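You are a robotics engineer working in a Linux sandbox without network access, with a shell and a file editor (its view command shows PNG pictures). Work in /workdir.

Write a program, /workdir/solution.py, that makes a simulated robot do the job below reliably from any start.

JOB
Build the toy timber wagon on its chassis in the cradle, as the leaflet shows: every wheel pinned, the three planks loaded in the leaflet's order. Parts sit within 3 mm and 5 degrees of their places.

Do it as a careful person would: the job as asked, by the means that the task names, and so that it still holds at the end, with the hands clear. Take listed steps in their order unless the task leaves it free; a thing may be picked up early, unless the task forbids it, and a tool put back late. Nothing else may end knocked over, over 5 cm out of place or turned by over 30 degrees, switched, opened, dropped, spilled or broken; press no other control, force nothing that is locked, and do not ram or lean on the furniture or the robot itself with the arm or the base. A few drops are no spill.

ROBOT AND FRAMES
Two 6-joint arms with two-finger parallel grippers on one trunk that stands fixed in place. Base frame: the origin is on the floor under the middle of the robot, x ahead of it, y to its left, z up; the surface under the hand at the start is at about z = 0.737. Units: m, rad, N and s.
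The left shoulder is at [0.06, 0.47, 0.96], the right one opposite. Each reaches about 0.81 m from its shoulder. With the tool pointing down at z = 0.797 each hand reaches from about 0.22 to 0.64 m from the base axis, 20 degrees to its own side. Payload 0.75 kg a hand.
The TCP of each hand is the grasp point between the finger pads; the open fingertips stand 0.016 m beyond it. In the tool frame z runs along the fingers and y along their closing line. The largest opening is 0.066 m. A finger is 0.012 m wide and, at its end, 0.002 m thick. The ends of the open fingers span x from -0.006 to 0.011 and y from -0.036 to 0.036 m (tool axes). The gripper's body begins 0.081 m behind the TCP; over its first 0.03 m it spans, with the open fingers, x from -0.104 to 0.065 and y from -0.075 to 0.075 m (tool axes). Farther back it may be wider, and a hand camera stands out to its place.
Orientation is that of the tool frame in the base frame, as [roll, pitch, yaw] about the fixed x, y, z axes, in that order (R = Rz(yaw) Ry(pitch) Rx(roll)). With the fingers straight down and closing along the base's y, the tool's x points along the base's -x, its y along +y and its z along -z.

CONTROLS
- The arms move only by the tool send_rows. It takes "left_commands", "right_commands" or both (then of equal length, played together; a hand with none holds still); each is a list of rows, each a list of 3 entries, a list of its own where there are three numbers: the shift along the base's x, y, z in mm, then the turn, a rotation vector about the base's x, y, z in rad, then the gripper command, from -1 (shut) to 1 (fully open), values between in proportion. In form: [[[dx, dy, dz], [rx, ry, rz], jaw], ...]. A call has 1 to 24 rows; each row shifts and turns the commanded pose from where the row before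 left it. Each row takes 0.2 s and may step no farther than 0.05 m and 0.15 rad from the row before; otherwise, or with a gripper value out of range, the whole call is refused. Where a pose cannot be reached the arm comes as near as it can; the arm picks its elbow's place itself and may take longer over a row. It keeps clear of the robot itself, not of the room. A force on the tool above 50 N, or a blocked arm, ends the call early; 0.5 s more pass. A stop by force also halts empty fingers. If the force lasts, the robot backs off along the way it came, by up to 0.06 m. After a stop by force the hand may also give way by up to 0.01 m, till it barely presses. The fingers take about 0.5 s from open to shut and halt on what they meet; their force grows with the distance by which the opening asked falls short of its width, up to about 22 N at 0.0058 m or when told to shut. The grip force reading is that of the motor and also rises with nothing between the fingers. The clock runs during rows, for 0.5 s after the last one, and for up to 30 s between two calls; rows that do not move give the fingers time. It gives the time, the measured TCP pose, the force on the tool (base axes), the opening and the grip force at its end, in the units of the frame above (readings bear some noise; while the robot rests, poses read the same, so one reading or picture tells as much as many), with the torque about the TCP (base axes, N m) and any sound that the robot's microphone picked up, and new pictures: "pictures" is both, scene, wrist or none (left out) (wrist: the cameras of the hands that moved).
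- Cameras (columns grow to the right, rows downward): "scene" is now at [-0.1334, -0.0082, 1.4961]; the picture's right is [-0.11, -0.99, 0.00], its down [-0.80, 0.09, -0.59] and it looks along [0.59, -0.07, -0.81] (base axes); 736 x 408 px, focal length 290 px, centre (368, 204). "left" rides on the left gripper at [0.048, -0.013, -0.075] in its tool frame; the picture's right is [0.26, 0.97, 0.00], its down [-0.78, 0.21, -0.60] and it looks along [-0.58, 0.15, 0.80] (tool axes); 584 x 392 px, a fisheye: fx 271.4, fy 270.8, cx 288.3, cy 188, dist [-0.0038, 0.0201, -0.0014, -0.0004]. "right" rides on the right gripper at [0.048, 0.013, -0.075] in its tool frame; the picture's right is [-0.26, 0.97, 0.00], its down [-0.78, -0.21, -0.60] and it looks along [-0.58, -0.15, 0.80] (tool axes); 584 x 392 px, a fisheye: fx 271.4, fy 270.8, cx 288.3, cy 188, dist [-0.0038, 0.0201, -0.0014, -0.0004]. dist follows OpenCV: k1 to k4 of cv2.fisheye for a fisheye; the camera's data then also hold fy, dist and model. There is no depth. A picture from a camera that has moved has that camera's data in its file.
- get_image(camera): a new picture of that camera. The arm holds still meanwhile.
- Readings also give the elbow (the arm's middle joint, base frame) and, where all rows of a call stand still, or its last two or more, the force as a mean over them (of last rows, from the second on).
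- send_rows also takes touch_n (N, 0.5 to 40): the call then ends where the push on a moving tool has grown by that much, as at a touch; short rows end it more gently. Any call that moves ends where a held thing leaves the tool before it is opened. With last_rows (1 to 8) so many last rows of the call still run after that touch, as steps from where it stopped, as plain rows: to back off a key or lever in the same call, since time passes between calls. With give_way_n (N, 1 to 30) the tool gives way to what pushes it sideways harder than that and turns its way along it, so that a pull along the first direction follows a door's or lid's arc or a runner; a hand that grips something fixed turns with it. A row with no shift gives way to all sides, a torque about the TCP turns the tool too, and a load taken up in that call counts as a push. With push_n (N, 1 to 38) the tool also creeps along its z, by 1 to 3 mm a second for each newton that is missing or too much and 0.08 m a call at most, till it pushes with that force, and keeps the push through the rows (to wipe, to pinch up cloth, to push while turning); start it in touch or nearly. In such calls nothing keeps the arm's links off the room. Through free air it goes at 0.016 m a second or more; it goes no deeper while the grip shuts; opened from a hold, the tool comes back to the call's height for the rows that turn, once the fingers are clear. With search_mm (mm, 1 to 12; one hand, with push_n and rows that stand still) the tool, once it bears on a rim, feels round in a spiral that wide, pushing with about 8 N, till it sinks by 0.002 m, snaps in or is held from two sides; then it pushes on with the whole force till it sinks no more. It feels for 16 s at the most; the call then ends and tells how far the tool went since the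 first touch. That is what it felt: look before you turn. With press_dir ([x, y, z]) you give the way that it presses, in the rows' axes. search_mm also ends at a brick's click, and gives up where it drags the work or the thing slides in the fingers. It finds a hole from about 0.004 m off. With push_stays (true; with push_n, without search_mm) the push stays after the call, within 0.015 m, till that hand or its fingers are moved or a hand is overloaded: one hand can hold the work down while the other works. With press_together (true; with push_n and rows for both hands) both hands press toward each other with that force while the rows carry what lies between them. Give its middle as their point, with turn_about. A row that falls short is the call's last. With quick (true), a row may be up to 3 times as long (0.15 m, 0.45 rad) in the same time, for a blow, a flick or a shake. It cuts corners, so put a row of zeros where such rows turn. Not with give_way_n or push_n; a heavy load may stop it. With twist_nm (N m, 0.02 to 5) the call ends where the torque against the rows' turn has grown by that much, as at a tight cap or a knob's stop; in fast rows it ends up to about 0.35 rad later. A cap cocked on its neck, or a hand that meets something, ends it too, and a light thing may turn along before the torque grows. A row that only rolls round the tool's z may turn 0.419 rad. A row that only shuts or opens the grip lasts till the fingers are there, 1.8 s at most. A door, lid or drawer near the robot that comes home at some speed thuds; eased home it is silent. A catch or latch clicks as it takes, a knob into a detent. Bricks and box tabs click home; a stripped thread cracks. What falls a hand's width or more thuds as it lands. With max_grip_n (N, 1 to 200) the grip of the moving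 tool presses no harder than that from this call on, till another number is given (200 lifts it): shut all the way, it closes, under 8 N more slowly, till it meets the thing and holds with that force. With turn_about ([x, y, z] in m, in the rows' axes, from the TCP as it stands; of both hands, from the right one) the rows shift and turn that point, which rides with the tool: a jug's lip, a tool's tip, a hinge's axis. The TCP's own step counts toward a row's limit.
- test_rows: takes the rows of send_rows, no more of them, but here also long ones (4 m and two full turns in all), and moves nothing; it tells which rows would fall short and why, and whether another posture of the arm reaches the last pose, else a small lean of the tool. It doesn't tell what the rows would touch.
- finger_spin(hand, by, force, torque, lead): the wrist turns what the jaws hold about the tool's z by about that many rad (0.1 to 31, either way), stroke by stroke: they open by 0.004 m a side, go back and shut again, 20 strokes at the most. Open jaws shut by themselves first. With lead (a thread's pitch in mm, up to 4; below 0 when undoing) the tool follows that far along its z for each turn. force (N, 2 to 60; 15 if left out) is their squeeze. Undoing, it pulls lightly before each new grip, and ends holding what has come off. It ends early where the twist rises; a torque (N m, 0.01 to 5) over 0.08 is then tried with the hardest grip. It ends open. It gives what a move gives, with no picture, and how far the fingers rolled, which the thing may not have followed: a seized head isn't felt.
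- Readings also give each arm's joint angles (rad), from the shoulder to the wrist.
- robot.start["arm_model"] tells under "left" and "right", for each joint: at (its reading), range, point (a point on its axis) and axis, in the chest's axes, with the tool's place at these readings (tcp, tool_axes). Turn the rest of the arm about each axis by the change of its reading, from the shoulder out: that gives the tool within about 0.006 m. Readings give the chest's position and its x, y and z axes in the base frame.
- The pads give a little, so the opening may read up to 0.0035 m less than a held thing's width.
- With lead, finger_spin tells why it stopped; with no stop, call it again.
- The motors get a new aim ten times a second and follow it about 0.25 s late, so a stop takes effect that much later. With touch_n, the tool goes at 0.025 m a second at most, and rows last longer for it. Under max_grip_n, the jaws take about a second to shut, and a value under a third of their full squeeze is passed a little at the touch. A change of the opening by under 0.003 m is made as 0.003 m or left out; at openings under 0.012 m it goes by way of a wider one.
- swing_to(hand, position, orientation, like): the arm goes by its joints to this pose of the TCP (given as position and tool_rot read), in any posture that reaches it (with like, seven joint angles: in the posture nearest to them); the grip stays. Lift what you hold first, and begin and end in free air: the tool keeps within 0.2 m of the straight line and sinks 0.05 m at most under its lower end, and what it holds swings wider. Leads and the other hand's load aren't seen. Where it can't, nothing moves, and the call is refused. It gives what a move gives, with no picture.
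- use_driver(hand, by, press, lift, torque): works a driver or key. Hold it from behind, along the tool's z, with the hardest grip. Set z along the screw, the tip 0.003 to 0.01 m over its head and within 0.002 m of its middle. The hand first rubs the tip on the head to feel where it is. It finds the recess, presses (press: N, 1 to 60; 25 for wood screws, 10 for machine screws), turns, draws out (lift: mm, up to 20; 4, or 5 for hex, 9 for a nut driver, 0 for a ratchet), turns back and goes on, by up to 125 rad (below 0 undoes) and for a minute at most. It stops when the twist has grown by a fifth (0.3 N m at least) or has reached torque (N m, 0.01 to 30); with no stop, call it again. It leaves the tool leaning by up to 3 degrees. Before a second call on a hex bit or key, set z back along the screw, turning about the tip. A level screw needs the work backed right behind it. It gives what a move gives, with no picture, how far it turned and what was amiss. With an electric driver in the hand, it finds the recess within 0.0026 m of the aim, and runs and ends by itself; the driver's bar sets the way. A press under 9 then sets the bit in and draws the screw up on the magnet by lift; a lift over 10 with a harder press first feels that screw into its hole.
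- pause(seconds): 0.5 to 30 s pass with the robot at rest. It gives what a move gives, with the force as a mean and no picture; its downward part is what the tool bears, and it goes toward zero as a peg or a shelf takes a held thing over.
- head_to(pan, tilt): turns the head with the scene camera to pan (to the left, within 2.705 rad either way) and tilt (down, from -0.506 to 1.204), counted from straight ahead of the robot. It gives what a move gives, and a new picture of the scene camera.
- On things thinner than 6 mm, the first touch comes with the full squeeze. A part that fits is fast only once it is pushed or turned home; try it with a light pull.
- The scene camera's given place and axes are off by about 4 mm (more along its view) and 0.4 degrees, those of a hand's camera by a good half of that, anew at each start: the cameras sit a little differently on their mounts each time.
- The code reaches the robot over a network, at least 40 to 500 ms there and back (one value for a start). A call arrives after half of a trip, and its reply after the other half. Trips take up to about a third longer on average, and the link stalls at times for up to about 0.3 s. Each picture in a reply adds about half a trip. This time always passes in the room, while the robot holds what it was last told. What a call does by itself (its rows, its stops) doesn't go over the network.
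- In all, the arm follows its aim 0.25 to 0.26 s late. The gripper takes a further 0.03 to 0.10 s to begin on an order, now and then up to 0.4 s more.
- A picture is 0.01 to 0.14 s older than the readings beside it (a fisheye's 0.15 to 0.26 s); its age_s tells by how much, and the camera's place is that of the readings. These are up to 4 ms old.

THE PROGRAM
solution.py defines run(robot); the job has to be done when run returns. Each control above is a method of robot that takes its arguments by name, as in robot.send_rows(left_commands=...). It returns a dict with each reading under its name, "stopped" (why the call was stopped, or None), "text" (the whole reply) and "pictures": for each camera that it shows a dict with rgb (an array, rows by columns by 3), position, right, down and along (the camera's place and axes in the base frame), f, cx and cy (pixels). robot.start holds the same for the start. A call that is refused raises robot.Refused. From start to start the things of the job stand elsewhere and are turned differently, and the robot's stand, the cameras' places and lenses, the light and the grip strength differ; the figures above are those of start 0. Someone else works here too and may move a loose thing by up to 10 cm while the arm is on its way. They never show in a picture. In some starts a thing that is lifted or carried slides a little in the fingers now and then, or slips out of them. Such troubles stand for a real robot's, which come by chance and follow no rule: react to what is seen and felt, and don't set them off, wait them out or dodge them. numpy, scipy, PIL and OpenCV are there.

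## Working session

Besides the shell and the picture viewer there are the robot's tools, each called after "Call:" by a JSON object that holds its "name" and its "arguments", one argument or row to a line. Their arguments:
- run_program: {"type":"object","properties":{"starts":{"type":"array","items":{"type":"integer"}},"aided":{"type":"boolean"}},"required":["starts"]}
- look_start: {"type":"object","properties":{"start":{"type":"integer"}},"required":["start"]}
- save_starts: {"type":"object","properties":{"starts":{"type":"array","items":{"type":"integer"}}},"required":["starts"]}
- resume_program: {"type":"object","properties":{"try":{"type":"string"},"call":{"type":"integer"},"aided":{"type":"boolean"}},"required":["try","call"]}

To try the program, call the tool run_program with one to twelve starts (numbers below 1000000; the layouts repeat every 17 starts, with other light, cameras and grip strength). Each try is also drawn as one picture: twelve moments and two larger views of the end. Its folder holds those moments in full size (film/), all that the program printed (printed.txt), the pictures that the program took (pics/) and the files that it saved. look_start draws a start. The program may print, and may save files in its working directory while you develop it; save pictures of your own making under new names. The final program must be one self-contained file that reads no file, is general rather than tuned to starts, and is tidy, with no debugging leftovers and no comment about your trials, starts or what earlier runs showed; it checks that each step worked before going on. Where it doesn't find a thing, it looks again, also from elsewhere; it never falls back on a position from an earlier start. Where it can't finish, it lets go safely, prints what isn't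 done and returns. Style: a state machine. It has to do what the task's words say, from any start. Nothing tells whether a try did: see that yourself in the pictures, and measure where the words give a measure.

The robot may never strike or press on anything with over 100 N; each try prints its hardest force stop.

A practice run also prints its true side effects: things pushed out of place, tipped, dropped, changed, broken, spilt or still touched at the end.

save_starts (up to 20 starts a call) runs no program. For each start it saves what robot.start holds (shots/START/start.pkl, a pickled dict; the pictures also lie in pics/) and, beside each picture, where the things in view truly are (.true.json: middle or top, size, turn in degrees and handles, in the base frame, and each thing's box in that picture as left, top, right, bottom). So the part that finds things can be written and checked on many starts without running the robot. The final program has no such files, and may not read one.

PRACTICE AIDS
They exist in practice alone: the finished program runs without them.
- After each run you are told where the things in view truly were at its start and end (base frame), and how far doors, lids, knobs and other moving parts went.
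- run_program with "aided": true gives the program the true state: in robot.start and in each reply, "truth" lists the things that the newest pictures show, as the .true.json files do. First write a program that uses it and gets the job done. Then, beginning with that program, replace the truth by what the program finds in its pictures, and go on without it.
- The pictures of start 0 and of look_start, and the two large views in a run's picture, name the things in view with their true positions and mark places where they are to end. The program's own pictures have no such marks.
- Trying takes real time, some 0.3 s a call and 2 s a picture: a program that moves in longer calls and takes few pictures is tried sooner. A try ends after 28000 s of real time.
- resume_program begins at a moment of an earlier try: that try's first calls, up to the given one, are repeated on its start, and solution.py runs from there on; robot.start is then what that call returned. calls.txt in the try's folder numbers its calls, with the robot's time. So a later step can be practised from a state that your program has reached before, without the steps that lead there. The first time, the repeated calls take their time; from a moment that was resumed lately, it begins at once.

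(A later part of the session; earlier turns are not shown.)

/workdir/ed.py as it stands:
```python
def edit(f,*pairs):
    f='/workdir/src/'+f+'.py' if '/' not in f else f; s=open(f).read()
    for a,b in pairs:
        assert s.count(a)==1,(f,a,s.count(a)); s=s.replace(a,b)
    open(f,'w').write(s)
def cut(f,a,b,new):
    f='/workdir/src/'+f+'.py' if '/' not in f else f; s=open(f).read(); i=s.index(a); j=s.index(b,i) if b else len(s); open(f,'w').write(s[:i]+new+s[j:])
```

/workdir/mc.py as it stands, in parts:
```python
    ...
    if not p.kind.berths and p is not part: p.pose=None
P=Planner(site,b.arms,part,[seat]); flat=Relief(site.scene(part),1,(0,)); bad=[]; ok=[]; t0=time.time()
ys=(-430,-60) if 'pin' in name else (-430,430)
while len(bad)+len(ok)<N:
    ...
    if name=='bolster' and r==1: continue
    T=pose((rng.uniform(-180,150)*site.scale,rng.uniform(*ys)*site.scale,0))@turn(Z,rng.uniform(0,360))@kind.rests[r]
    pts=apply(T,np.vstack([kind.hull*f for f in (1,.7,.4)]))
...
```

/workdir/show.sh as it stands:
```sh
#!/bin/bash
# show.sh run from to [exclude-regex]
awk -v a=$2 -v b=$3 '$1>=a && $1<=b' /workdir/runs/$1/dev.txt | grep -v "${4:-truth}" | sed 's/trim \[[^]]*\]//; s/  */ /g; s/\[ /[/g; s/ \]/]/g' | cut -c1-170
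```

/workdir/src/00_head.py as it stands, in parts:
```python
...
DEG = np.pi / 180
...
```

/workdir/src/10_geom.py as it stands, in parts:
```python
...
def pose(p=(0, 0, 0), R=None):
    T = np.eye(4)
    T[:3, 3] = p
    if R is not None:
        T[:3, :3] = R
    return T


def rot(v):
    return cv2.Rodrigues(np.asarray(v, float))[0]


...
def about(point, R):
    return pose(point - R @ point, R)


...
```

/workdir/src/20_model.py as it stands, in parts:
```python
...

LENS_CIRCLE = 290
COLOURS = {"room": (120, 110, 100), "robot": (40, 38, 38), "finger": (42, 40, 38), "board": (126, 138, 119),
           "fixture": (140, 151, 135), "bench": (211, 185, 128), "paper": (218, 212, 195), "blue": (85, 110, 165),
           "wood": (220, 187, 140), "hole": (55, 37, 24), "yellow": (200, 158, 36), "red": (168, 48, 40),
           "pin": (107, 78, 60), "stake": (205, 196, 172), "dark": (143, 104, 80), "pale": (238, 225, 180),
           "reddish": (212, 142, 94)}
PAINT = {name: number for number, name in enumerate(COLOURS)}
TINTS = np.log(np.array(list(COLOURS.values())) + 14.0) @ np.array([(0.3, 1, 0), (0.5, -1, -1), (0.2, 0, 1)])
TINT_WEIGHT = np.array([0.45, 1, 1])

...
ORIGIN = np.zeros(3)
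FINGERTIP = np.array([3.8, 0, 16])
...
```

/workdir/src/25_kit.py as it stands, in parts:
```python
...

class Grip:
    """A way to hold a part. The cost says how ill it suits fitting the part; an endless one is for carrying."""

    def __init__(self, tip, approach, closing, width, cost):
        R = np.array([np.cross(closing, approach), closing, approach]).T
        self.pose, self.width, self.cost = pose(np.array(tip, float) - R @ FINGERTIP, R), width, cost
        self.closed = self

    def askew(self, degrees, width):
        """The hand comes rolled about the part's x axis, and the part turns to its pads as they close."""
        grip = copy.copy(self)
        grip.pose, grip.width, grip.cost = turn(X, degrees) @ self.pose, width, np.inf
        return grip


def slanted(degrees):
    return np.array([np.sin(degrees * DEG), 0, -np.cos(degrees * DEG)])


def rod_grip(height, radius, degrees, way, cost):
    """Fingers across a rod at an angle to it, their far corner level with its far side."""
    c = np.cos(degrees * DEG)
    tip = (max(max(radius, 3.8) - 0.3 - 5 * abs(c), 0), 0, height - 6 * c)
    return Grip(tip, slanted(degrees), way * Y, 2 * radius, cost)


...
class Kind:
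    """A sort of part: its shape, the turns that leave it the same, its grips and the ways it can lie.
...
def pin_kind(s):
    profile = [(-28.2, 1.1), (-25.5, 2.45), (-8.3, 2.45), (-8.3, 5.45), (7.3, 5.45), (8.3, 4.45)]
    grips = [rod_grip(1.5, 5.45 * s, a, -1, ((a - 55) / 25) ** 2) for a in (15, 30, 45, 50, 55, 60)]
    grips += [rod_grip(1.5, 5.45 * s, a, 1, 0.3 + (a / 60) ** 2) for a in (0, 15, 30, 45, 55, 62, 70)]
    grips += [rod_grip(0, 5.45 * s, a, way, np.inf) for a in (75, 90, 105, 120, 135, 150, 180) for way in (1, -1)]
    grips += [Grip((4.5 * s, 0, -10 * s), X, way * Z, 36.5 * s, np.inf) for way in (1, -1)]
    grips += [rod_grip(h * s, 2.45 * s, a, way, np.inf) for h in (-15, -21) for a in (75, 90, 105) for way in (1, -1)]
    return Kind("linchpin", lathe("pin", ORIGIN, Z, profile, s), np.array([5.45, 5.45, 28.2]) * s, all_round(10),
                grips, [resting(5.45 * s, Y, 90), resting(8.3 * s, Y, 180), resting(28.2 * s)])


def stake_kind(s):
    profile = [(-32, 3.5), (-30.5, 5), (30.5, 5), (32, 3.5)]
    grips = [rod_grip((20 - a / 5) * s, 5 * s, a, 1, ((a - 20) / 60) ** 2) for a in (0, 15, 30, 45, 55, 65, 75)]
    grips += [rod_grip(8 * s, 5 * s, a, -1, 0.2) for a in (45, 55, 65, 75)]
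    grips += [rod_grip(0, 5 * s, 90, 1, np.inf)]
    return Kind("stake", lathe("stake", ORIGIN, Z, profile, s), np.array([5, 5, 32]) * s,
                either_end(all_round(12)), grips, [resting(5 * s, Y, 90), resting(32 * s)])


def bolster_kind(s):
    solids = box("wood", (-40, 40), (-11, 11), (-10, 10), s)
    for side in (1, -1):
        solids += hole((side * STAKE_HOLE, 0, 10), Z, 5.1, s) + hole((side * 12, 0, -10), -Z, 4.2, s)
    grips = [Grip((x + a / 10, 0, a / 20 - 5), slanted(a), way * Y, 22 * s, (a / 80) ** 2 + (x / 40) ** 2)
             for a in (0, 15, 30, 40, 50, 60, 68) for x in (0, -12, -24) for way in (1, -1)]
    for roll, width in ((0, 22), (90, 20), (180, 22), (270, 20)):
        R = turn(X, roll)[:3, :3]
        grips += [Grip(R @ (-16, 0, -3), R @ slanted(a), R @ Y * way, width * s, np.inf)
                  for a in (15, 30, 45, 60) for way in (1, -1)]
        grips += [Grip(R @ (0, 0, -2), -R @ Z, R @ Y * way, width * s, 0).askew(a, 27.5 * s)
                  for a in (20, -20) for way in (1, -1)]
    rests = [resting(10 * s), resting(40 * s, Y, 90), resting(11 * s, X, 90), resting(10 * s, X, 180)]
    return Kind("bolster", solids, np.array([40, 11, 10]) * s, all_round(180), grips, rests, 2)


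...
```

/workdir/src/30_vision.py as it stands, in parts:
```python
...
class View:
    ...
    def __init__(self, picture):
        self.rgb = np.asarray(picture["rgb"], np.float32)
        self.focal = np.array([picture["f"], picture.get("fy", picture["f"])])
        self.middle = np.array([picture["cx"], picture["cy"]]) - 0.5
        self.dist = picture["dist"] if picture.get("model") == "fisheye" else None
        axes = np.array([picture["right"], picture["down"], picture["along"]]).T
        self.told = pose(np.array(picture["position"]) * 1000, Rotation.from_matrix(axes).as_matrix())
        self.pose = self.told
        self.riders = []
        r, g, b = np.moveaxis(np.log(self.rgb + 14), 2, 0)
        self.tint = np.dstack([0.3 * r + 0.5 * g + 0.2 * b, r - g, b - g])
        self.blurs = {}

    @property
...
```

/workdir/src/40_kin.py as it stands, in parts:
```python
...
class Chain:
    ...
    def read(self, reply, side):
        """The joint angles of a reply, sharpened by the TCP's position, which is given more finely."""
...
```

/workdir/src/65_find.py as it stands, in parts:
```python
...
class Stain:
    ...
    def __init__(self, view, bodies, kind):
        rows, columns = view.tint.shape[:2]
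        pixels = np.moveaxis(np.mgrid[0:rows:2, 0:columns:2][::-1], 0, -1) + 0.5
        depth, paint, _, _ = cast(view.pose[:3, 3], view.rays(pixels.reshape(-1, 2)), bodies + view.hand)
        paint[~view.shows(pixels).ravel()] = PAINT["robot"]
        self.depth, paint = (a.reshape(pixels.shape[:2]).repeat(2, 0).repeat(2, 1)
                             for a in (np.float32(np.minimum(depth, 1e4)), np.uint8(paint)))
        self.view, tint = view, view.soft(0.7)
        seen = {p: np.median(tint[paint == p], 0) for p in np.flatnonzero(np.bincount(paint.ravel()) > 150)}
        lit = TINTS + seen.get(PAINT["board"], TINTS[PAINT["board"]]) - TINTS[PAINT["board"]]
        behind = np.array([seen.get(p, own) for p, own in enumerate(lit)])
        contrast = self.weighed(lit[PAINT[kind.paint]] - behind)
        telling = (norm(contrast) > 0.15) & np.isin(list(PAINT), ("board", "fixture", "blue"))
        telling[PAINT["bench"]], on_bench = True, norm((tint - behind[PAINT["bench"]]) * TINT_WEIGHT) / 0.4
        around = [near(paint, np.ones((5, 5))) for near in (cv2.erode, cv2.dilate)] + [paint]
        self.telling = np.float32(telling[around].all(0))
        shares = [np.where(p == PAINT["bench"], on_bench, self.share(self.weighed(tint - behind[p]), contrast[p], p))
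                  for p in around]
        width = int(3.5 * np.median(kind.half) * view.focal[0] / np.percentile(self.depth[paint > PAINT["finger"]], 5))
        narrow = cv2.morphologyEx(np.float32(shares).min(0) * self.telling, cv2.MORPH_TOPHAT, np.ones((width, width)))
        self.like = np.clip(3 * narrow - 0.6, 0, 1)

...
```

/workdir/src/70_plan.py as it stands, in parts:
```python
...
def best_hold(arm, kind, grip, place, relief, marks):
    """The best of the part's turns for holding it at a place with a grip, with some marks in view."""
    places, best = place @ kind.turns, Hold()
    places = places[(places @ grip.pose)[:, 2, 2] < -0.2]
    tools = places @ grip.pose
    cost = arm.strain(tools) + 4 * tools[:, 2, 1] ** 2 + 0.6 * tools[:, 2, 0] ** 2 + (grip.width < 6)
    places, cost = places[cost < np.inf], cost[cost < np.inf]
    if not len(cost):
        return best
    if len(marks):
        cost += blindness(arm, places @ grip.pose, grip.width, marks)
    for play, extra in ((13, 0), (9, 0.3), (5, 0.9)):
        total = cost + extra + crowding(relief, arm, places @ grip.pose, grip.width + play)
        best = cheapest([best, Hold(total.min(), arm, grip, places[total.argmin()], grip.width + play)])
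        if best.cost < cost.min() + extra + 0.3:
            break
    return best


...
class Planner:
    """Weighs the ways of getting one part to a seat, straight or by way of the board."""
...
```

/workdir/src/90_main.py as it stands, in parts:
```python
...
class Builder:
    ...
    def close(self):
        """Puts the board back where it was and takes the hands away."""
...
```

```bash
cd /workdir && python3 - <<'E'
from ed import *
edit('25_kit',("""    grips += [Grip((4.5 * s, 0, -10 * s), X, way * Z, 36.5 * s, np.inf) for way in (1, -1)]
""","""    grips += [Grip((4.5 * s, y, -10 * s), X, way * Z, 36.5 * s, np.inf) for y in (0, 3, -3) for way in (1, -1)]
"""),("""    return Kind("linchpin",""","""    grips += [rod_grip(-20 * s, 2.45 * s, 90, way, 0).askew(a, abs(a) / 2.3)
              for a in (25, -25, 45, -45) for way in (1, -1)]
    return Kind("linchpin","""))
s=open('mc.py').read()
s=s.replace("ys=(-430,-60)","ys=(-327,-225) if os.environ.get('CH') else (-430,-60)").replace("rng.uniform(-180,150)","rng.uniform(*((-130,35) if os.environ.get('CH') else (-180,150)))").replace("P=Planner(","if os.environ.get('NS'):\n    for p in site.parts[9:13]: p.pose=None\nP=Planner(")
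open('mc.py','w').write(s)
E
export OMP_NUM_THREADS=1 OPENBLAS_NUM_THREADS=1; CH=1 WHY=10 python3 mc.py linchpin 150 13 p > /tmp/p.txt & CH=1 NS=1 WHY=8 python3 mc.py linchpin 150 13 b; wait; cat /tmp/p.txt
```

```text
linchpin bad 14 of 150 direct 34 cost pct [2.656 4.32  5.712 6.405] 26s
[  23.563 -299.681    5.406] [0.603 0.798 0.   ] rest 0
   r g33 play 5 room 0.23 strain 0.0 [ 11.718 -12.594   1.647] [-0.156 -0.207 -0.966]
   r g37 play 5 room 0.08 strain 0.6 [-12.424  20.212 -16.294] [ 0.541 -0.084 -0.837]
[ -44.448 -308.172    5.406] [-0.938  0.346  0.   ] rest 0
   r g48 play 5 room 0.18 strain 0.0 [ -1.396 -18.641  -5.529] [ 0.  0. -1.]
   r g52 play 5 room 0.00 strain 0.0 [-7.435 14.176 -1.941] [-0.  0. -1.]
[  17.874 -250.095    5.406] [0.983 0.185 0.   ] rest 0
   r g30 play 5 room 0.25 strain 0.0 [10.988 26.571  5.235] [ 0.063 -0.336 -0.94 ]
   r g47 play 5 room 0.00 strain 0.0 [-7.435 -9.676 -1.941] [ 0. -0. -1.]
[ -58.944 -304.184    5.406] [0.722 0.692 0.   ] rest 0
   r g45 play 5 room 0.00 strain 0.0 [ -0.808 -17.118  -1.941] [-0.  0. -1.]
   r g11 play 5 room 0.00 strain 0.0 [-12.424  11.018 -16.294] [-0.339 -0.325 -0.883]
[ -23.533 -302.92     5.406] [-0.862  0.507  0.   ] rest 0
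   r g34 play 5 room 0.19 strain 0.0 [13.906 17.165 -9.118] [ 0.138 -0.276 -0.951]
   r g48 play 5 room 0.18 strain 0.0 [13.176 18.641 -5.529] [ 0.  0. -1.]
[ -85.201 -310.134    5.406] [-0.522 -0.853  0.   ] rest 0
   r g34 play 5 room 0.23 strain 0.0 [-6.188 12.594  1.647] [-0.008  0.308 -0.951]
   r g37 play 5 room 0.23 strain 0.1 [ 11.718 -12.594   1.647] [-0.547  0.032 -0.837]
[ -96.998 -305.025    5.406] [0.927 0.376 0.   ] rest 0
   r g35 play 5 room 0.22 strain 0.0 [-9.929 17.165 -9.118] [ 0.065 -0.161 -0.985]
   r g38 play 5 room 0.19 strain 0.2 [ 13.906 -17.165  -9.118] [ 0.364 -0.209 -0.908]
[   3.824 -304.207    5.406] [-0.894  0.448  0.   ] rest 0
   r g48 play 5 room 0.27 strain 0.0 [-8.682 18.641 -5.529] [ 0.  0. -1.]
   r g47 play 5 room 0.27 strain 0.9 [13.176 18.641 -5.529] [ 0.  0. -1.]
linchpin bad 26 of 150 direct 34 cost pct [2.611 3.859 5.234 5.968] 26s
[ -67.698 -315.165    5.406] [-0.533 -0.846  0.   ] rest 0
   r g36 play 5 room 0.18 strain 0.0 [-8.682 15.641 -5.529] [ 0.  0. -1.]
   r g35 play 5 room 0.12 strain 0.3 [-25.    9.5 -44. ] [ 0.  0. -1.]
[  23.5   -303.395    5.406] [-0.684 -0.729  0.   ] rest 0
   r g46 play 5 room 0.00 strain 0.0 [ 5.82  17.118 -1.941] [ 0. -0. -1.]
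   r g50 play 5 room 0.00 strain 0.0 [12.447 21.618 -1.941] [-0.127  0.119 -0.985]
[  10.315 -307.26     5.406] [ 0.975 -0.222  0.   ] rest 0
   r g27 play 5 room 0.20 strain 0.1 [ 13.176 -31.141  -5.529] [-0.039 -0.169 -0.985]
   r g32 play 5 room 0.17 strain 0.0 [-9.929 32.665 -9.118] [-0.039 -0.169 -0.985]
[ -50.264 -314.918    5.406] [-0.957 -0.29   0.   ] rest 0
   r g40 play 5 room 0.12 strain 0.2 [-11.5 -35.  -44. ] [ 0.296 -0.086 -0.951]
   r g42 play 5 room 0.10 strain 0.0 [-9.929 17.165 -9.118] [ 0.05  -0.166 -0.985]
[  23.563 -299.681    5.406] [0.603 0.798 0.   ] rest 0
   r g33 play 5 room 0.23 strain 0.0 [ 11.718 -12.594   1.647] [-0.156 -0.207 -0.966]
   r g45 play 5 room 0.00 strain 0.0 [  6.667 -35.4   -45.   ] [-0.  0. -1.]
[ -44.448 -308.172    5.406] [-0.938  0.346  0.   ] rest 0
   r g52 play 5 room 0.00 strain 0.0 [-7.435 14.176 -1.941] [-0.  0. -1.]
   r g48 play 5 room 0.00 strain 0.0 [ -8.682 -18.641  -5.529] [ 0.06   0.163 -0.985]
[  15.184 -300.944    5.406] [0.954 0.3   0.   ] rest 0
   r g13 play 5 room 0.00 strain 0.0 [-9.929 20.165 -9.118] [-0.247 -0.078 -0.966]
   r g33 play 5 room 0.00 strain 0.0 [  6.667 -32.4   -45.   ] [-0.247 -0.078 -0.966]
[ -55.152 -303.407    5.406] [0.959 0.284 0.   ] rest 0
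   r g41 play 5 room 0.22 strain 0.0 [-9.929 17.165 -9.118] [ 0.049 -0.167 -0.985]
   r g38 play 5 room 0.23 strain 0.4 [-8.682 15.641 -5.529] [ 0.296 -0.087 -0.951]
[  17.874 -250.095    5.406] [0.983 0.185 0.   ] rest 0
   r g30 play 5 room 0.25 strain 0.0 [10.988 26.571  5.235] [ 0.063 -0.336 -0.94 ]
   r g47 play 5 room 0.00 strain 0.0 [-7.435 -9.676 -1.941] [ 0. -0. -1.]
[ -58.944 -304.184    5.406] [0.722 0.692 0.   ] rest 0
   r g45 play 5 room 0.00 strain 0.0 [ -0.808 -17.118  -1.941] [-0.  0. -1.]
   r g11 play 5 room 0.00 strain 0.0 [-12.424  11.018 -16.294] [-0.339 -0.325 -0.883]
```

```bash
cd /workdir && for r in 0 2; do grep "seat .*plank" runs/014_start$r/dev.txt | sed 's/  */ /g' | cut -c1-150 | head -12; done; ls runs/014_start0; ./show.sh 014_start0 520 548 "truth" | head -50
```

```text
516 seat dark plank 0.91/125 True [ 1.3 1.5 -0.2 0. -0.1 0.2] True true-seen [ 0.7 3.3 -1. ] tilt 0
536 seat pale plank 1.00/126 True [-0.1 -0.2 -0. 0.1 -0.1 -0.1] True true-seen [ 1. 3.7 -0.4] tilt 0
558 seat reddish plank 0.98/133 True [ 0.5 0.3 -0.4 0.1 -0.3 -0.1] True 
563 seat dark plank 0.91/50 True [ 1.5 0.5 1.3 -0. -0. 0.2] True true-seen [-0.5 4.2 -2.5] tilt 0
563 seat pale plank 0.99/129 True [-0.1 0.1 0.1 -0.2 -0.1 0.1] True true-seen [ 0.3 3.6 -0.6] tilt 0
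563 seat reddish plank 0.94/128 True [ 1. -0.1 -0.1 0.3 -0. 0.2] True true-seen [-0.8 3.7 -0.7] tilt 0
523 seat dark plank 0.89/108 True [ 1.1 -0.5 -0. 0.2 -0.1 0.4] True true-seen [ 1.7 -3.4 0.7] tilt 0
543 seat pale plank 0.94/113 True [ 1.6 -1.4 -0.1 0.1 -0.3 0.1] True true-seen [-1.9 -3.5 0.3] tilt 0
650 seat reddish plank 0.98/145 True [ 0.2 0. -0.3 0.1 -0.6 0.1] True 
655 seat dark plank 0.95/85 True [ 2.2 -0.6 -1.1 0.1 -0.1 -0.2] False true-seen [-1.4 -4.2 1.8] tilt 0
655 seat pale plank 0.86/79 True [ 2. -0.6 -1.5 0.1 -0. 0. ] True true-seen [-1.2 -4.3 1.7] tilt 0
655 seat reddish plank 0.94/164 True [ 1.7 1.1 -0.6 0. -0.3 -0.1] True 
717 seat pale plank 0.74/70 True [-1.7 -0.3 -1.8 0.1 -0.1 -0.1] True true-seen [ 2.5 -4.5 2.1] tilt 0
717 seat reddish plank 0.95/162 True [ 1.7 1. -0.4 0.1 -0.3 -0.1] True 
calls.txt
ck0063.pkl
ck0104.pkl
ck0110.pkl
ck0130.pkl
ck0153.pkl
ck0174.pkl
ck0200.pkl
ck0224.pkl
ck0242.pkl
ck0263.pkl
ck0279.pkl
ck0301.pkl
ck0324.pkl
ck0346.pkl
ck0387.pkl
ck0407.pkl
ck0435.pkl
ck0455.pkl
ck0475.pkl
ck0495.pkl
ck0516.pkl
ck0536.pkl
ck0558.pkl
dev.txt
film
film.png
log.pkl
pics
printed.txt
solution.py
520 mv 4 miss [1.5 0.3 1.8] F [1.2 0.5 1.4]
521 sight 0.84/53 0.99/111 fix [2. 0.7 -1.] d [-0.1 0.5 -0.1] [1.7 0.5 -0.5] rel [-6.1 -0.2 11.8] F [1.2 0.5 1.4] true-seen [-0.4 2.1 1.1] tilt 0
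522 mv 3 miss [0.3 -0.2 0.7] F [-0.5 -0.9 0.4]
524 mv 6 miss [-0.5 -0.5 -1.] F [1.5 -0.4 -2.]
525 watch 0.89/109 0.92/93 0.93/94 fix [1.6 0.6 -0.7] inhand [-0.1 0. 0.6 -0.1 0.1 -0.] gap 40.7 F [1.5 -0.4 -2.]
525 == carry clock 1127 cpu 126 board [-120.6 88.8 -1.1]
527 mv 33 miss [1.3 -0.3 -2.1] F [-2.9 3.9 -1.2]
528 watch 0.86/459 0.93/56 0.94/57 fix [-2. -0.5 -0.] inhand [-0.1 0. 0.6 -0.1 0.1 -0.] gap 40.7 F [-2.9 3.9 -1.2]
528 off [-3.3 -0.8 60.7 1.1 -0.5 -0.4] depth 34.7 0.89/377
528 == insert clock 1137 cpu 127 board [-117.9 88.7 -1.1]
529 mv 5 miss [-1.2 -0.9 -0.5] F [1. -1.4 0.2]
530 mv 11 miss [-1.1 0.2 -1.9] F [-2.6 2.6 -0.1]
531 watch 0.85/479 0.95/62 0.96/62 fix [-1.5 -0.3 -0.3] inhand [-0.1 0. 0.6 -0.1 0.1 -0.] gap 40.7 F [-2.6 2.6 -0.1]
531 off [-0.1 1.1 26.8 0.1 0.7 -0.2] depth 34.7 0.84/424
531 == press clock 1142 cpu 127 board [-117.9 88.7 -1.1]
532 mv 12 miss [-0.1 -0.1 0.] F [-0.3 -0.2 1.3]
533 watch 0.84/552 0.94/106 0.96/106 fix [-1.2 -0. -0.3] inhand [-0.1 0. 0.6 -0.1 0.1 -0.] gap 40.7 F [-0.3 -0.2 1.3]
533 off [-0.3 -0. -0.2 0.6 -0.3 -0.] depth 34.7 0.83/500
533 == release clock 1147 cpu 128 board [-117.9 88.7 -1.1]
535 mv 8 miss [0.2 1.1 0.8] F [0.2 0.1 -0.8]
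536 seat pale plank 1.00/126 True [-0.1 -0.2 -0. 0.1 -0.1 -0.1] True true-seen [1. 3.7 -0.4] tilt 0
536 == choose clock 1152 cpu 129 board [-117.9 88.7 -1.1]
536 == pick clock 1152 cpu 129 board [-117.9 88.7 -1.1]
536 reddish plank [100.4 253.3 13.4] -> reddish plank left cost 0.99 grip 15 open 54 toolz [0.1 -5. -8.7]
539 mv 36 miss [-1.8 -0.3 -0.1] F [-4.2 0.8 1.5]
540 sight 0.96/262 1.00/139 fix [2. -1.2 1.] d [-0.1 0.2 -0.6] [3.7 -1.6 -0.3] rel [-15.1 -1.5 26.5] F [-4.2 0.8 1.5] 
541 mv 4 miss [-0.3 0.3 0.6] F [-3.8 1.1 -0.1]
542 sight 0.95/260 1.00/137 fix [2. -1.4 0.7] d [0. 0.3 -0.] [-0. 0. -0.1] rel [-5.7 -0.1 10.2] F [-3.8 1.1 -0.1] 
543 mv 3 miss [-0.1 0.1 0.2] F [-4.4 -0.3 1.]
545 mv 6 miss [2.9 1.5 1.3] F [4.5 -0.1 -1.7]
546 watch 0.95/255 0.99/121 0.99/121 fix [2. -1.3 0.8] inhand [0.1 0. 0.1 -0.1 -0.2 0.1] gap 40.7 F [4.5 -0.1 -1.7]
546 == carry clock 1173 cpu 130 board [-120.2 88.8 -1.1]
```

```bash
cd /workdir && cp src/30_vision.py /tmp/30.bak && cp src/20_model.py /tmp/20.bak && python3 - <<'E'
from ed import *
edit('20_model',("""TINTS = np.log(np.array(list(COLOURS.values())) + 14.0) @ np.array([(0.3, 1, 0), (0.5, -1, -1), (0.2, 0, 1)])
""","""TINTS = tint_of(np.float32(list(COLOURS.values())))
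"""),("""LENS_CIRCLE = 290
""",'''def tint_of(rgb):
    """Brightness and two hues on a log scale. The highlights, which the cameras squeeze, are spread again."""
    mix = np.float32([(0.3, 1, 0), (0.5, -1, -1), (0.2, 0, 1)])
    return (np.log(rgb + 14) - 0.3 * np.log(1 - (rgb / 290) ** 4)) @ mix


LENS_CIRCLE = 290
'''))
edit('30_vision',("""        r, g, b = np.moveaxis(np.log(self.rgb + 14), 2, 0)
        self.tint = np.dstack([0.3 * r + 0.5 * g + 0.2 * b, r - g, b - g])
        self.blurs = {}
""","""        self.tint, self.blurs = tint_of(self.rgb), {}
"""))
E
export OMP_NUM_THREADS=1 OPENBLAS_NUM_THREADS=1; python3 bm.py > /tmp/bm.txt & python3 mb.py stake bolster pale pin; wait; cat /tmp/bm.txt
```

```text
stake          n= 71 recall mean 0.66 p10 0.16 p25 0.39  false/pic 4.45 [('_start15', 395), ('4_start2', 47), ('_start13', 50)] [('4_start5', 43), ('4_start2', 92)]
linchpin       n= 51 recall mean 0.96 p10 0.85 p25 1.00  false/pic 2.82 [('_start15', 93), ('3_start6', 228), ('_start15', 93)] [('_start13', 377), ('_start13', 334)]
bolster        n= 59 recall mean 0.97 p10 0.94 p25 0.96  false/pic 1.91 [('_start13', 110), ('4_start5', 264), ('_start13', 128)] [('_start13', 334), ('_start13', 377)]
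pale plank     n= 42 recall mean 0.69 p10 0.50 p25 0.60  false/pic 1.13 [('4_start2', 92), ('_start14', 397), ('4_start1', 73)] [('_start13', 377), ('4_start2', 34)]
bolster            n= 23 true [0.83 0.94 0.97 0.99] false [0.1  0.53 0.8 ] [('6', 399), ('15', 356), ('6', 137)]
dark plank         n=  6 true [0.92 0.95 0.99 0.99] false [0.37 0.87 0.96] [('6', 162), ('14', 148), ('15', 129)]
held bolster       n= 14 true [0.94 0.95 0.96 0.98] false [0. 0. 0.] [('6', 108), ('6', 402), ('6', 381)]
held large wheel   n= 20 true [0.79 0.87 0.89 0.91] false [0. 0. 0.] [('6', 197), ('6', 203), ('15', 175)]
held linchpin      n= 22 true [0.86 0.9  0.95 0.98] false [0. 0. 0.] [('15', 319), ('15', 239), ('6', 286)]
held small wheel   n=  8 true [0.78 0.81 0.84 0.86] false [0. 0. 0.] [('6', 145), ('15', 141), ('6', 151)]
held stake         n= 17 true [0.81 0.85 0.87 0.92] false [0. 0. 0.] [('15', 384), ('15', 381), ('6', 614)]
large wheel        n= 24 true [0.78 0.82 0.85 0.89] false [0.15 0.78 0.93] [('15', 359), ('15', 112), ('14', 150)]
linchpin           n= 23 true [0.82 0.84 0.93 0.97] false [0.   0.41 0.71] [('6', 252), ('6', 374), ('6', 277)]
pale plank         n=  2 true [1. 1. 1. 1.] false [0.5  0.9  0.97] [('14', 79), ('6', 85)]
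reddish plank      n=  1 true [0.81 0.81 0.81 0.81] false [0.79 0.79 0.79] [('14', 79)]
scene              n=159 true [0.79 0.82 0.86 0.9 ] false [0.18 0.51 0.91] [('15', 331), ('6', 203), ('6', 195)]
small wheel        n= 22 true [0.72 0.84 0.89 0.93] false [0.   0.47 0.74] [('6', 343), ('6', 347), ('6', 162)]
stake              n= 48 true [0.68 0.74 0.83 0.92] false [0.19 0.5  0.57] [('6', 63), ('14', 91), ('14', 91)]
62.13206624984741
```

```bash
cd /workdir && sed -i 's|\* TINT_WEIGHT) / 0.4$|* TINT_WEIGHT) / 0.55|' src/65_find.py && grep -n "0.55" src/65_find.py; export OMP_NUM_THREADS=1 OPENBLAS_NUM_THREADS=1; python3 fd.py data/logs/014_start{0,1,13,14,2} > /tmp/f1.txt & python3 fd.py data/logs/014_start{5,8} data/logs/013_start{6,15} data/sv/* > /tmp/f2.txt; wait; cat /tmp/f1.txt /tmp/f2.txt | grep -v spots | sed 's/  */ /g; s/\[ /[/g' | awk '/^data/{printf "\n%s:",$1; next}{printf " |%s %s %s", $1,$2,($NF=="FALSE"?"FALSE":"")} /tilt/{split($0,a,"tilt "); split(a[2],b," "); printf " t%s", b[1]}'
```

```text
24:        telling[PAINT["bench"]], on_bench = True, norm((tint - behind[PAINT["bench"]]) * TINT_WEIGHT) / 0.55

data/logs/014_start0: |bol 0.93  t0/0 |bol 0.93  t0/0 |lin 0.91  t90/90 |lin 0.91  t90/90 |lin 0.86  t7/7 |lin 0.84  t121/121 |lin 0.23 FALSE t90/90
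data/logs/014_start1: |bol 0.94  t0/0 |bol 0.94  t0/0 |bol 0.06 FALSE t90/0 |lin 0.92  t89/90 |lin 0.91  t89/90 |lin 0.86  t89/90 |lin 0.83  t89/90 |lin 0.56 FALSE t95/90
data/logs/014_start13: |bol 0.94  t0/0 |bol 0.93  t0/0 |bol 0.53  t179/0 |lin 0.93  t89/90 |lin 0.90  t90/90 |lin 0.86  t90/90 |lin 0.82  t89/90 |lin 0.43 FALSE t109/90
data/logs/014_start14: |bol 0.95  t0/0 |bol 0.93  t0/0 |bol 0.42 FALSE t0/0 |lin 0.88  t90/90 |lin 0.88  t89/90 |lin 0.84  t89/90 |lin 0.77  t90/90 |lin 0.41 FALSE t165/90
data/logs/014_start2: |bol 0.94  t0/0 |bol 0.91  t0/0 |bol 0.54 FALSE t74/0 |lin 0.91  t89/90 |lin 0.88  t89/90 |lin 0.84  t89/90 |lin 0.83  t89/90 |lin 0.46 FALSE t89/90
data/logs/014_start5: |bol 0.94  t0/0 |bol 0.93  t0/0 |bol 0.63  t179/0 |lin 0.90  t90/90 |lin 0.89  t90/90 |lin 0.87  t87/90 |lin 0.63 FALSE t25/90 |lin 0.45  t107/0
data/logs/014_start8: |bol 0.93  t0/0 |bol 0.91  t0/0 |bol 0.41 FALSE t89/0 |lin 0.91  t90/90 |lin 0.88  t90/90 |lin 0.87  t90/90 |lin 0.85  t0/0 |lin 0.63  t89/0
data/logs/013_start6: |bol 0.95  t0/0 |bol 0.93  t0/0 |bol 0.38 FALSE t0/0 |lin 0.90  t89/90 |lin 0.86  t89/90 |lin 0.84  t89/90 |lin 0.81  t89/90 |lin 0.25 FALSE t81/90
data/logs/013_start15: |bol 0.88  t0/0 |bol 0.85  t0/0 |bol 0.30 FALSE t90/0 |lin 0.89  t89/90 |lin 0.88  t89/90 |lin 0.87  t89/90 |lin 0.81  t90/90 |lin 0.45 FALSE t75/90
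data/sv/start0: |bol 0.94  t0/0 |bol 0.93  t0/0 |lin 0.90  t89/90 |lin 0.90  t90/90 |lin 0.86  t7/7 |lin 0.85  t122/121 |lin 0.40 FALSE t97/90
data/sv/start13: |bol 0.94  t0/0 |bol 0.93  t0/0 |bol 0.24 FALSE t90/0 |lin 0.92  t89/90 |lin 0.91  t90/90 |lin 0.87  t89/90 |lin 0.85  t90/90 |lin 0.45 FALSE t113/90
data/sv/start5: |bol 0.93  t0/0 |bol 0.93  t0/0 |bol 0.44  t90/0 |lin 0.89  t89/90 |lin 0.88  t89/90 |lin 0.84  t89/90 |lin 0.46  t89/0 |lin 0.45 FALSE t117/90
data/sv/start9: |bol 0.93  t0/0 |bol 0.89  t0/0 |bol 0.32 FALSE t90/0 |lin 0.89  t90/90 |lin 0.88  t90/90 |lin 0.86  t90/90 |lin 0.85  t89/90 |lin 0.22 FALSE t4/90
```

```bash
cd /workdir && grep -h "!!" data/logs/01*/dev.txt | sed 's/  */ /g' | cut -c1-260 | sort -k3 | uniq -f2 | head -20; grep -n "!!" runs/014_start2/dev.txt | cut -c1-20; ./show.sh 014_start2 548 566 | cut -c1-140
```

```text
135 !! ['heard: thud'] {'stopped': None, 'heard': 'thud'}
128 !! ['heard: thud, thud'] {'stopped': None, 'heard': 'thud, thud'}
565 !! ['stopped in row 16 (right hand): the force on the tool passed its limit at 53 N (the readings are from after the stop); the commanded pose is now the measured one'] {'stopped': 'stopped in row 16 (right hand): the force on the tool passed its limit at 
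553 !! ['stopped in row 8 (left hand): the held thing left the tool; the commanded pose is now the measured one'] {'stopped': 'stopped in row 8 (left hand): the held thing left the tool; the commanded pose is now the measured one', 'stopped in row 8 (left hand
664:553    !! ['stop
548 sight 1.00/13 1.00/145 fix [1. 0. 0.4] d [0. -0.7 -0.] [-0.2 -0.1 0.4] rel [-6.3 -1.6 10.4] F [-0.4 0.6 1.3] 
549 mv 3 miss [-1.2 0.4 -1.1] F [1.4 -0.4 0.5]
551 mv 6 miss [-1.7 2.5 -2.7] F [-0.3 -0.7 -2.7]
552 watch 1.00/12 0.99/131 0.99/129 fix [0.9 0. 0.3] inhand [0.4 0.2 -1.1 -0. -0.4 -0.] gap 40.9 F [-0.3 -0.7 -2.7]
552 == carry clock 1174 cpu 130 board [-36.1 -125.7 -0.1]
553 !! ['stopped in row 8 (left hand): the held thing left the tool; the commanded pose is now the measured one'] {'stopped': 'stopped in ro
553 ## SETBACK stopped in row 8 (left hand): the held thing left the tool; the commanded pose is now the measured one
553 == recover clock 1176 cpu 130 board [-36.1 -125.7 -0.1]
555 mv 8 miss [4.2 -3.7 10.4] F [0.4 -0.7 -1.]
555 == choose clock 1180 cpu 130 board [-36.1 -125.7 -0.1]
555 == search clock 1180 cpu 130 board [-36.1 -125.7 -0.1]
556 mv 14 miss [3.5 -5.2 11.9] F [2.4 -2.5 -0.6]
557 look_at [101.6 212.3 0.] 0.93/266
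557 ident reddish plank 1 0.60 [106. 249.4 5.9] tilt 0 
558 mv 6 miss [2.3 -0.7 5.8] F [-0.8 0.9 0.1]
559 look_at [106. 249.4 5.9] 0.93/151
560 mv 12 miss [1. -2.4 4.6] F [2.2 -1.4 -1.]
561 look_at [106. 249.4 5.9] 0.93/280
561 ident reddish plank 2 0.46 [106.2 246.5 6.1] tilt 0 
562 mv 10 miss [0.8 0.1 5.5] F [1.1 -1.2 -0.2]
563 look_at [60. 195. 0.] 0.89/406
563 ident reddish plank 1 0.75 [106.4 242.8 5.9] tilt 0 
564 mv 9 miss [1. -2.2 3.3] F [2.1 -0.2 -0.4]
565 look_at [60. 325. 0.] 0.92/157
565 ident reddish plank 1 0.90 [107.9 245. 6.] tilt 0 
566 mv 17 miss [-0. -0.8 5.] F [-2.4 2.7 0.2]
```

```bash
cd /workdir && python3 - <<'E'
from ed import *
cut('25_kit','class Grip:','def slanted','''class Grip:
    """A way to hold a part. The cost says how ill it suits fitting the part; an endless one is for carrying."""

    def __init__(self, tip, approach, closing, width, cost=np.inf, risk=0):
        R = np.array([np.cross(closing, approach), closing, approach]).T
        self.pose, self.width, self.cost, self.risk = pose(np.array(tip, float) - R @ FINGERTIP, R), width, cost, risk
        self.closed = self

    def askew(self, pivot, degrees, width):
        """The hand comes turned about the part's x direction, and the part turns to its pads as they close."""
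        grip = copy.copy(self)
        grip.pose, grip.width = about(pivot, rot(X * degrees * DEG)) @ self.pose, width
        grip.risk += abs(degrees) / 18
        return grip


''')
edit('25_kit',('''def rod_grip(height, radius, degrees, way, cost):''','''def rod_grip(height, radius, degrees, way, cost=np.inf, risk=0):'''),
('''    return Grip(tip, slanted(degrees), way * Y, 2 * radius, cost)
''','''    return Grip(tip, slanted(degrees), way * Y, 2 * radius, cost, risk)


def pinches(height, radius, risk):
    """Grips for getting a rod out of a tight place."""
    grips = [rod_grip(height, radius, a, way, risk=risk) for a in (75, 90, 105) for way in (1, -1)]
    return grips + [grip.askew(height * Z, a, grip.width + abs(a) / 3.3)
                    for grip in grips for a in (25, -25, 45, -45, 65, -65)]
'''))
cut('25_kit','    grips += [rod_grip(0, 5.45 * s, a, way, np.inf)','    return Kind("linchpin"','''    grips += [rod_grip(0, 5.45 * s, a, way) for a in (120, 135, 150, 180) for way in (1, -1)]
    grips += [Grip((4.5 * s, y, -10 * s), X, way * Z, 36.5 * s, risk=1 + abs(y) / 3) for y in (0, 3, -3) for way in (1, -1)]
    grips += pinches(0, 5.45 * s, 0) + pinches(-15 * s, 2.45 * s, 1) + pinches(-21 * s, 2.45 * s, 1)
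''')
edit('25_kit',("    grips += [rod_grip(0, 5 * s, 90, 1, np.inf)]\n","    grips += pinches(0, 5 * s, 0) + pinches(20 * s, 5 * s, 0.5)\n"),
("R @ Y * way, width * s, np.inf)","R @ Y * way, width * s)"),
("width * s, 0).askew(a, 27.5 * s)","width * s).askew(ORIGIN, a, 27.5 * s)"))
edit('70_plan',("+ (grip.width < 6)","+ grip.risk"))
E
export OMP_NUM_THREADS=1 OPENBLAS_NUM_THREADS=1; CH=1 WHY=10 python3 mc.py linchpin 150 13 p > /tmp/p.txt & CH=1 NS=1 WHY=8 python3 mc.py linchpin 150 13 b; wait; cat /tmp/p.txt
```

```text
linchpin bad 3 of 150 direct 34 cost pct [3.403 4.54  5.303 6.202] 71s
[  17.874 -250.095    5.406] [0.983 0.185 0.   ] rest 0
   r g24 play 5 room 0.25 strain 0.0 [10.988 26.571  5.235] [ 0.063 -0.336 -0.94 ]
   r g118 play 5 room 0.00 strain 0.0 [ -8.682 -19.141  -5.529] [-0.21  -0.151 -0.966]
[ -55.552 -296.013    5.406] [ 0.965 -0.261  0.   ] rest 0
   r g43 play 5 room 0.27 strain 0.1 [ -3.694 -22.547   8.824] [-0.001  0.413 -0.911]
   r g37 play 5 room 0.22 strain 0.0 [12.447 27.118 -1.941] [-0.044  0.255 -0.966]
[-100.856 -295.235    5.406] [-0.965 -0.264  0.   ] rest 0
   r g64 play 5 room 0.00 strain 0.0 [-9.929 13.847 -9.118] [-0.197 -0.167 -0.966]
   r g106 play 5 room 0.00 strain 0.0 [-8.682 10.512 -5.529] [-0.197 -0.167 -0.966]
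linchpin bad 3 of 150 direct 34 cost pct [3.607 4.874 5.965 6.822] 68s
[  17.874 -250.095    5.406] [0.983 0.185 0.   ] rest 0
   r g24 play 5 room 0.25 strain 0.0 [10.988 26.571  5.235] [ 0.063 -0.336 -0.94 ]
   r g118 play 5 room 0.00 strain 0.0 [ -8.682 -19.141  -5.529] [-0.21  -0.151 -0.966]
[ -55.552 -296.013    5.406] [ 0.965 -0.261  0.   ] rest 0
   r g61 play 5 room 0.22 strain 0.2 [12.447 19.676 -1.941] [ 0.134  0.078 -0.988]
   r g120 play 5 room 0.00 strain 0.0 [-8.682 13.512 -5.529] [-0.224 -0.129 -0.966]
[-100.856 -295.235    5.406] [-0.965 -0.264  0.   ] rest 0
   r g64 play 5 room 0.00 strain 0.0 [-9.929 13.847 -9.118] [-0.197 -0.167 -0.966]
   r g106 play 5 room 0.00 strain 0.0 [-8.682 10.512 -5.529] [-0.197 -0.167 -0.966]
```

```bash
cd /workdir && python3 - <<'E'
from ed import *
edit('25_kit',('''    grips += [Grip((4.5 * s, y, -10 * s), X, way * Z, 36.5 * s, risk=1 + abs(y) / 3) for y in (0, 3, -3) for way in (1, -1)]
''','''    lengthwise = [Grip((4.5 * s, y, -10 * s), X, way * Z, 36.5 * s, risk=1 + abs(y) / 3)
                  for y in (0, 3, -3) for way in (1, -1)]
    grips += lengthwise + [grip.askew(-10 * s * Z, a, 37.5 * s) for grip in lengthwise for a in (16, -16)]
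'''),("grip.risk += abs(degrees) / 18","grip.risk += 1 + abs(degrees) / 25"))
E
export OMP_NUM_THREADS=1 OPENBLAS_NUM_THREADS=1; (CH=1 WHY=10 python3 mc.py linchpin 150 13 p;  WHY=3 python3 mc.py stake 80 13 s) > /tmp/p.txt & (WHY=3 python3 mc.py "large wheel" 60 13 w;  WHY=3 python3 mc.py "small wheel" 60 13 w2; WHY=3 python3 mc.py "dark plank" 40 13 k) ; wait; cat /tmp/p.txt
```

```text
large wheel bad 0 of 60 direct 55 cost pct [3.346 3.477 3.646 3.932] 2s
small wheel bad 0 of 60 direct 45 cost pct [3.121 3.394 3.561 4.002] 2s
dark plank bad 2 of 40 direct 36 cost pct [2.368 2.826 3.944 6.355] 0s
[ 142.197 -111.372    5.952] [0. 0. 1.] rest 0
   l g16 play 5 room 6.36 strain inf [ 65.  -3. -95.] [-0.494 -0.079 -0.866]
   r g10 play 5 room 5.33 strain inf [-25.  -54.5 -44. ] [-0.256 -0.041 -0.966]
[  79.829 -362.39     5.952] [0. 0. 1.] rest 0
   r g3 play 5 room 3.30 strain 0.0 [-1.2 24.5 16. ] [ 0.  0. -1.]
   r g0 play 5 room 3.30 strain 0.0 [-1.2 24.5 16. ] [ 0.  0. -1.]
linchpin bad 1 of 150 direct 34 cost pct [3.733 4.898 5.808 7.074] 75s
[-100.856 -295.235    5.406] [-0.965 -0.264  0.   ] rest 0
   r g31 play 5 room 0.20 strain 0.0 [ -8.682 -23.012  -5.529] [-0.046  0.167 -0.985]
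   r g33 play 5 room 0.20 strain 0.1 [ 13.176 -23.012  -5.529] [-0. -0. -1.]
stake bad 0 of 80 direct 79 cost pct [1.856 2.035 2.381 4.473] 4s
```

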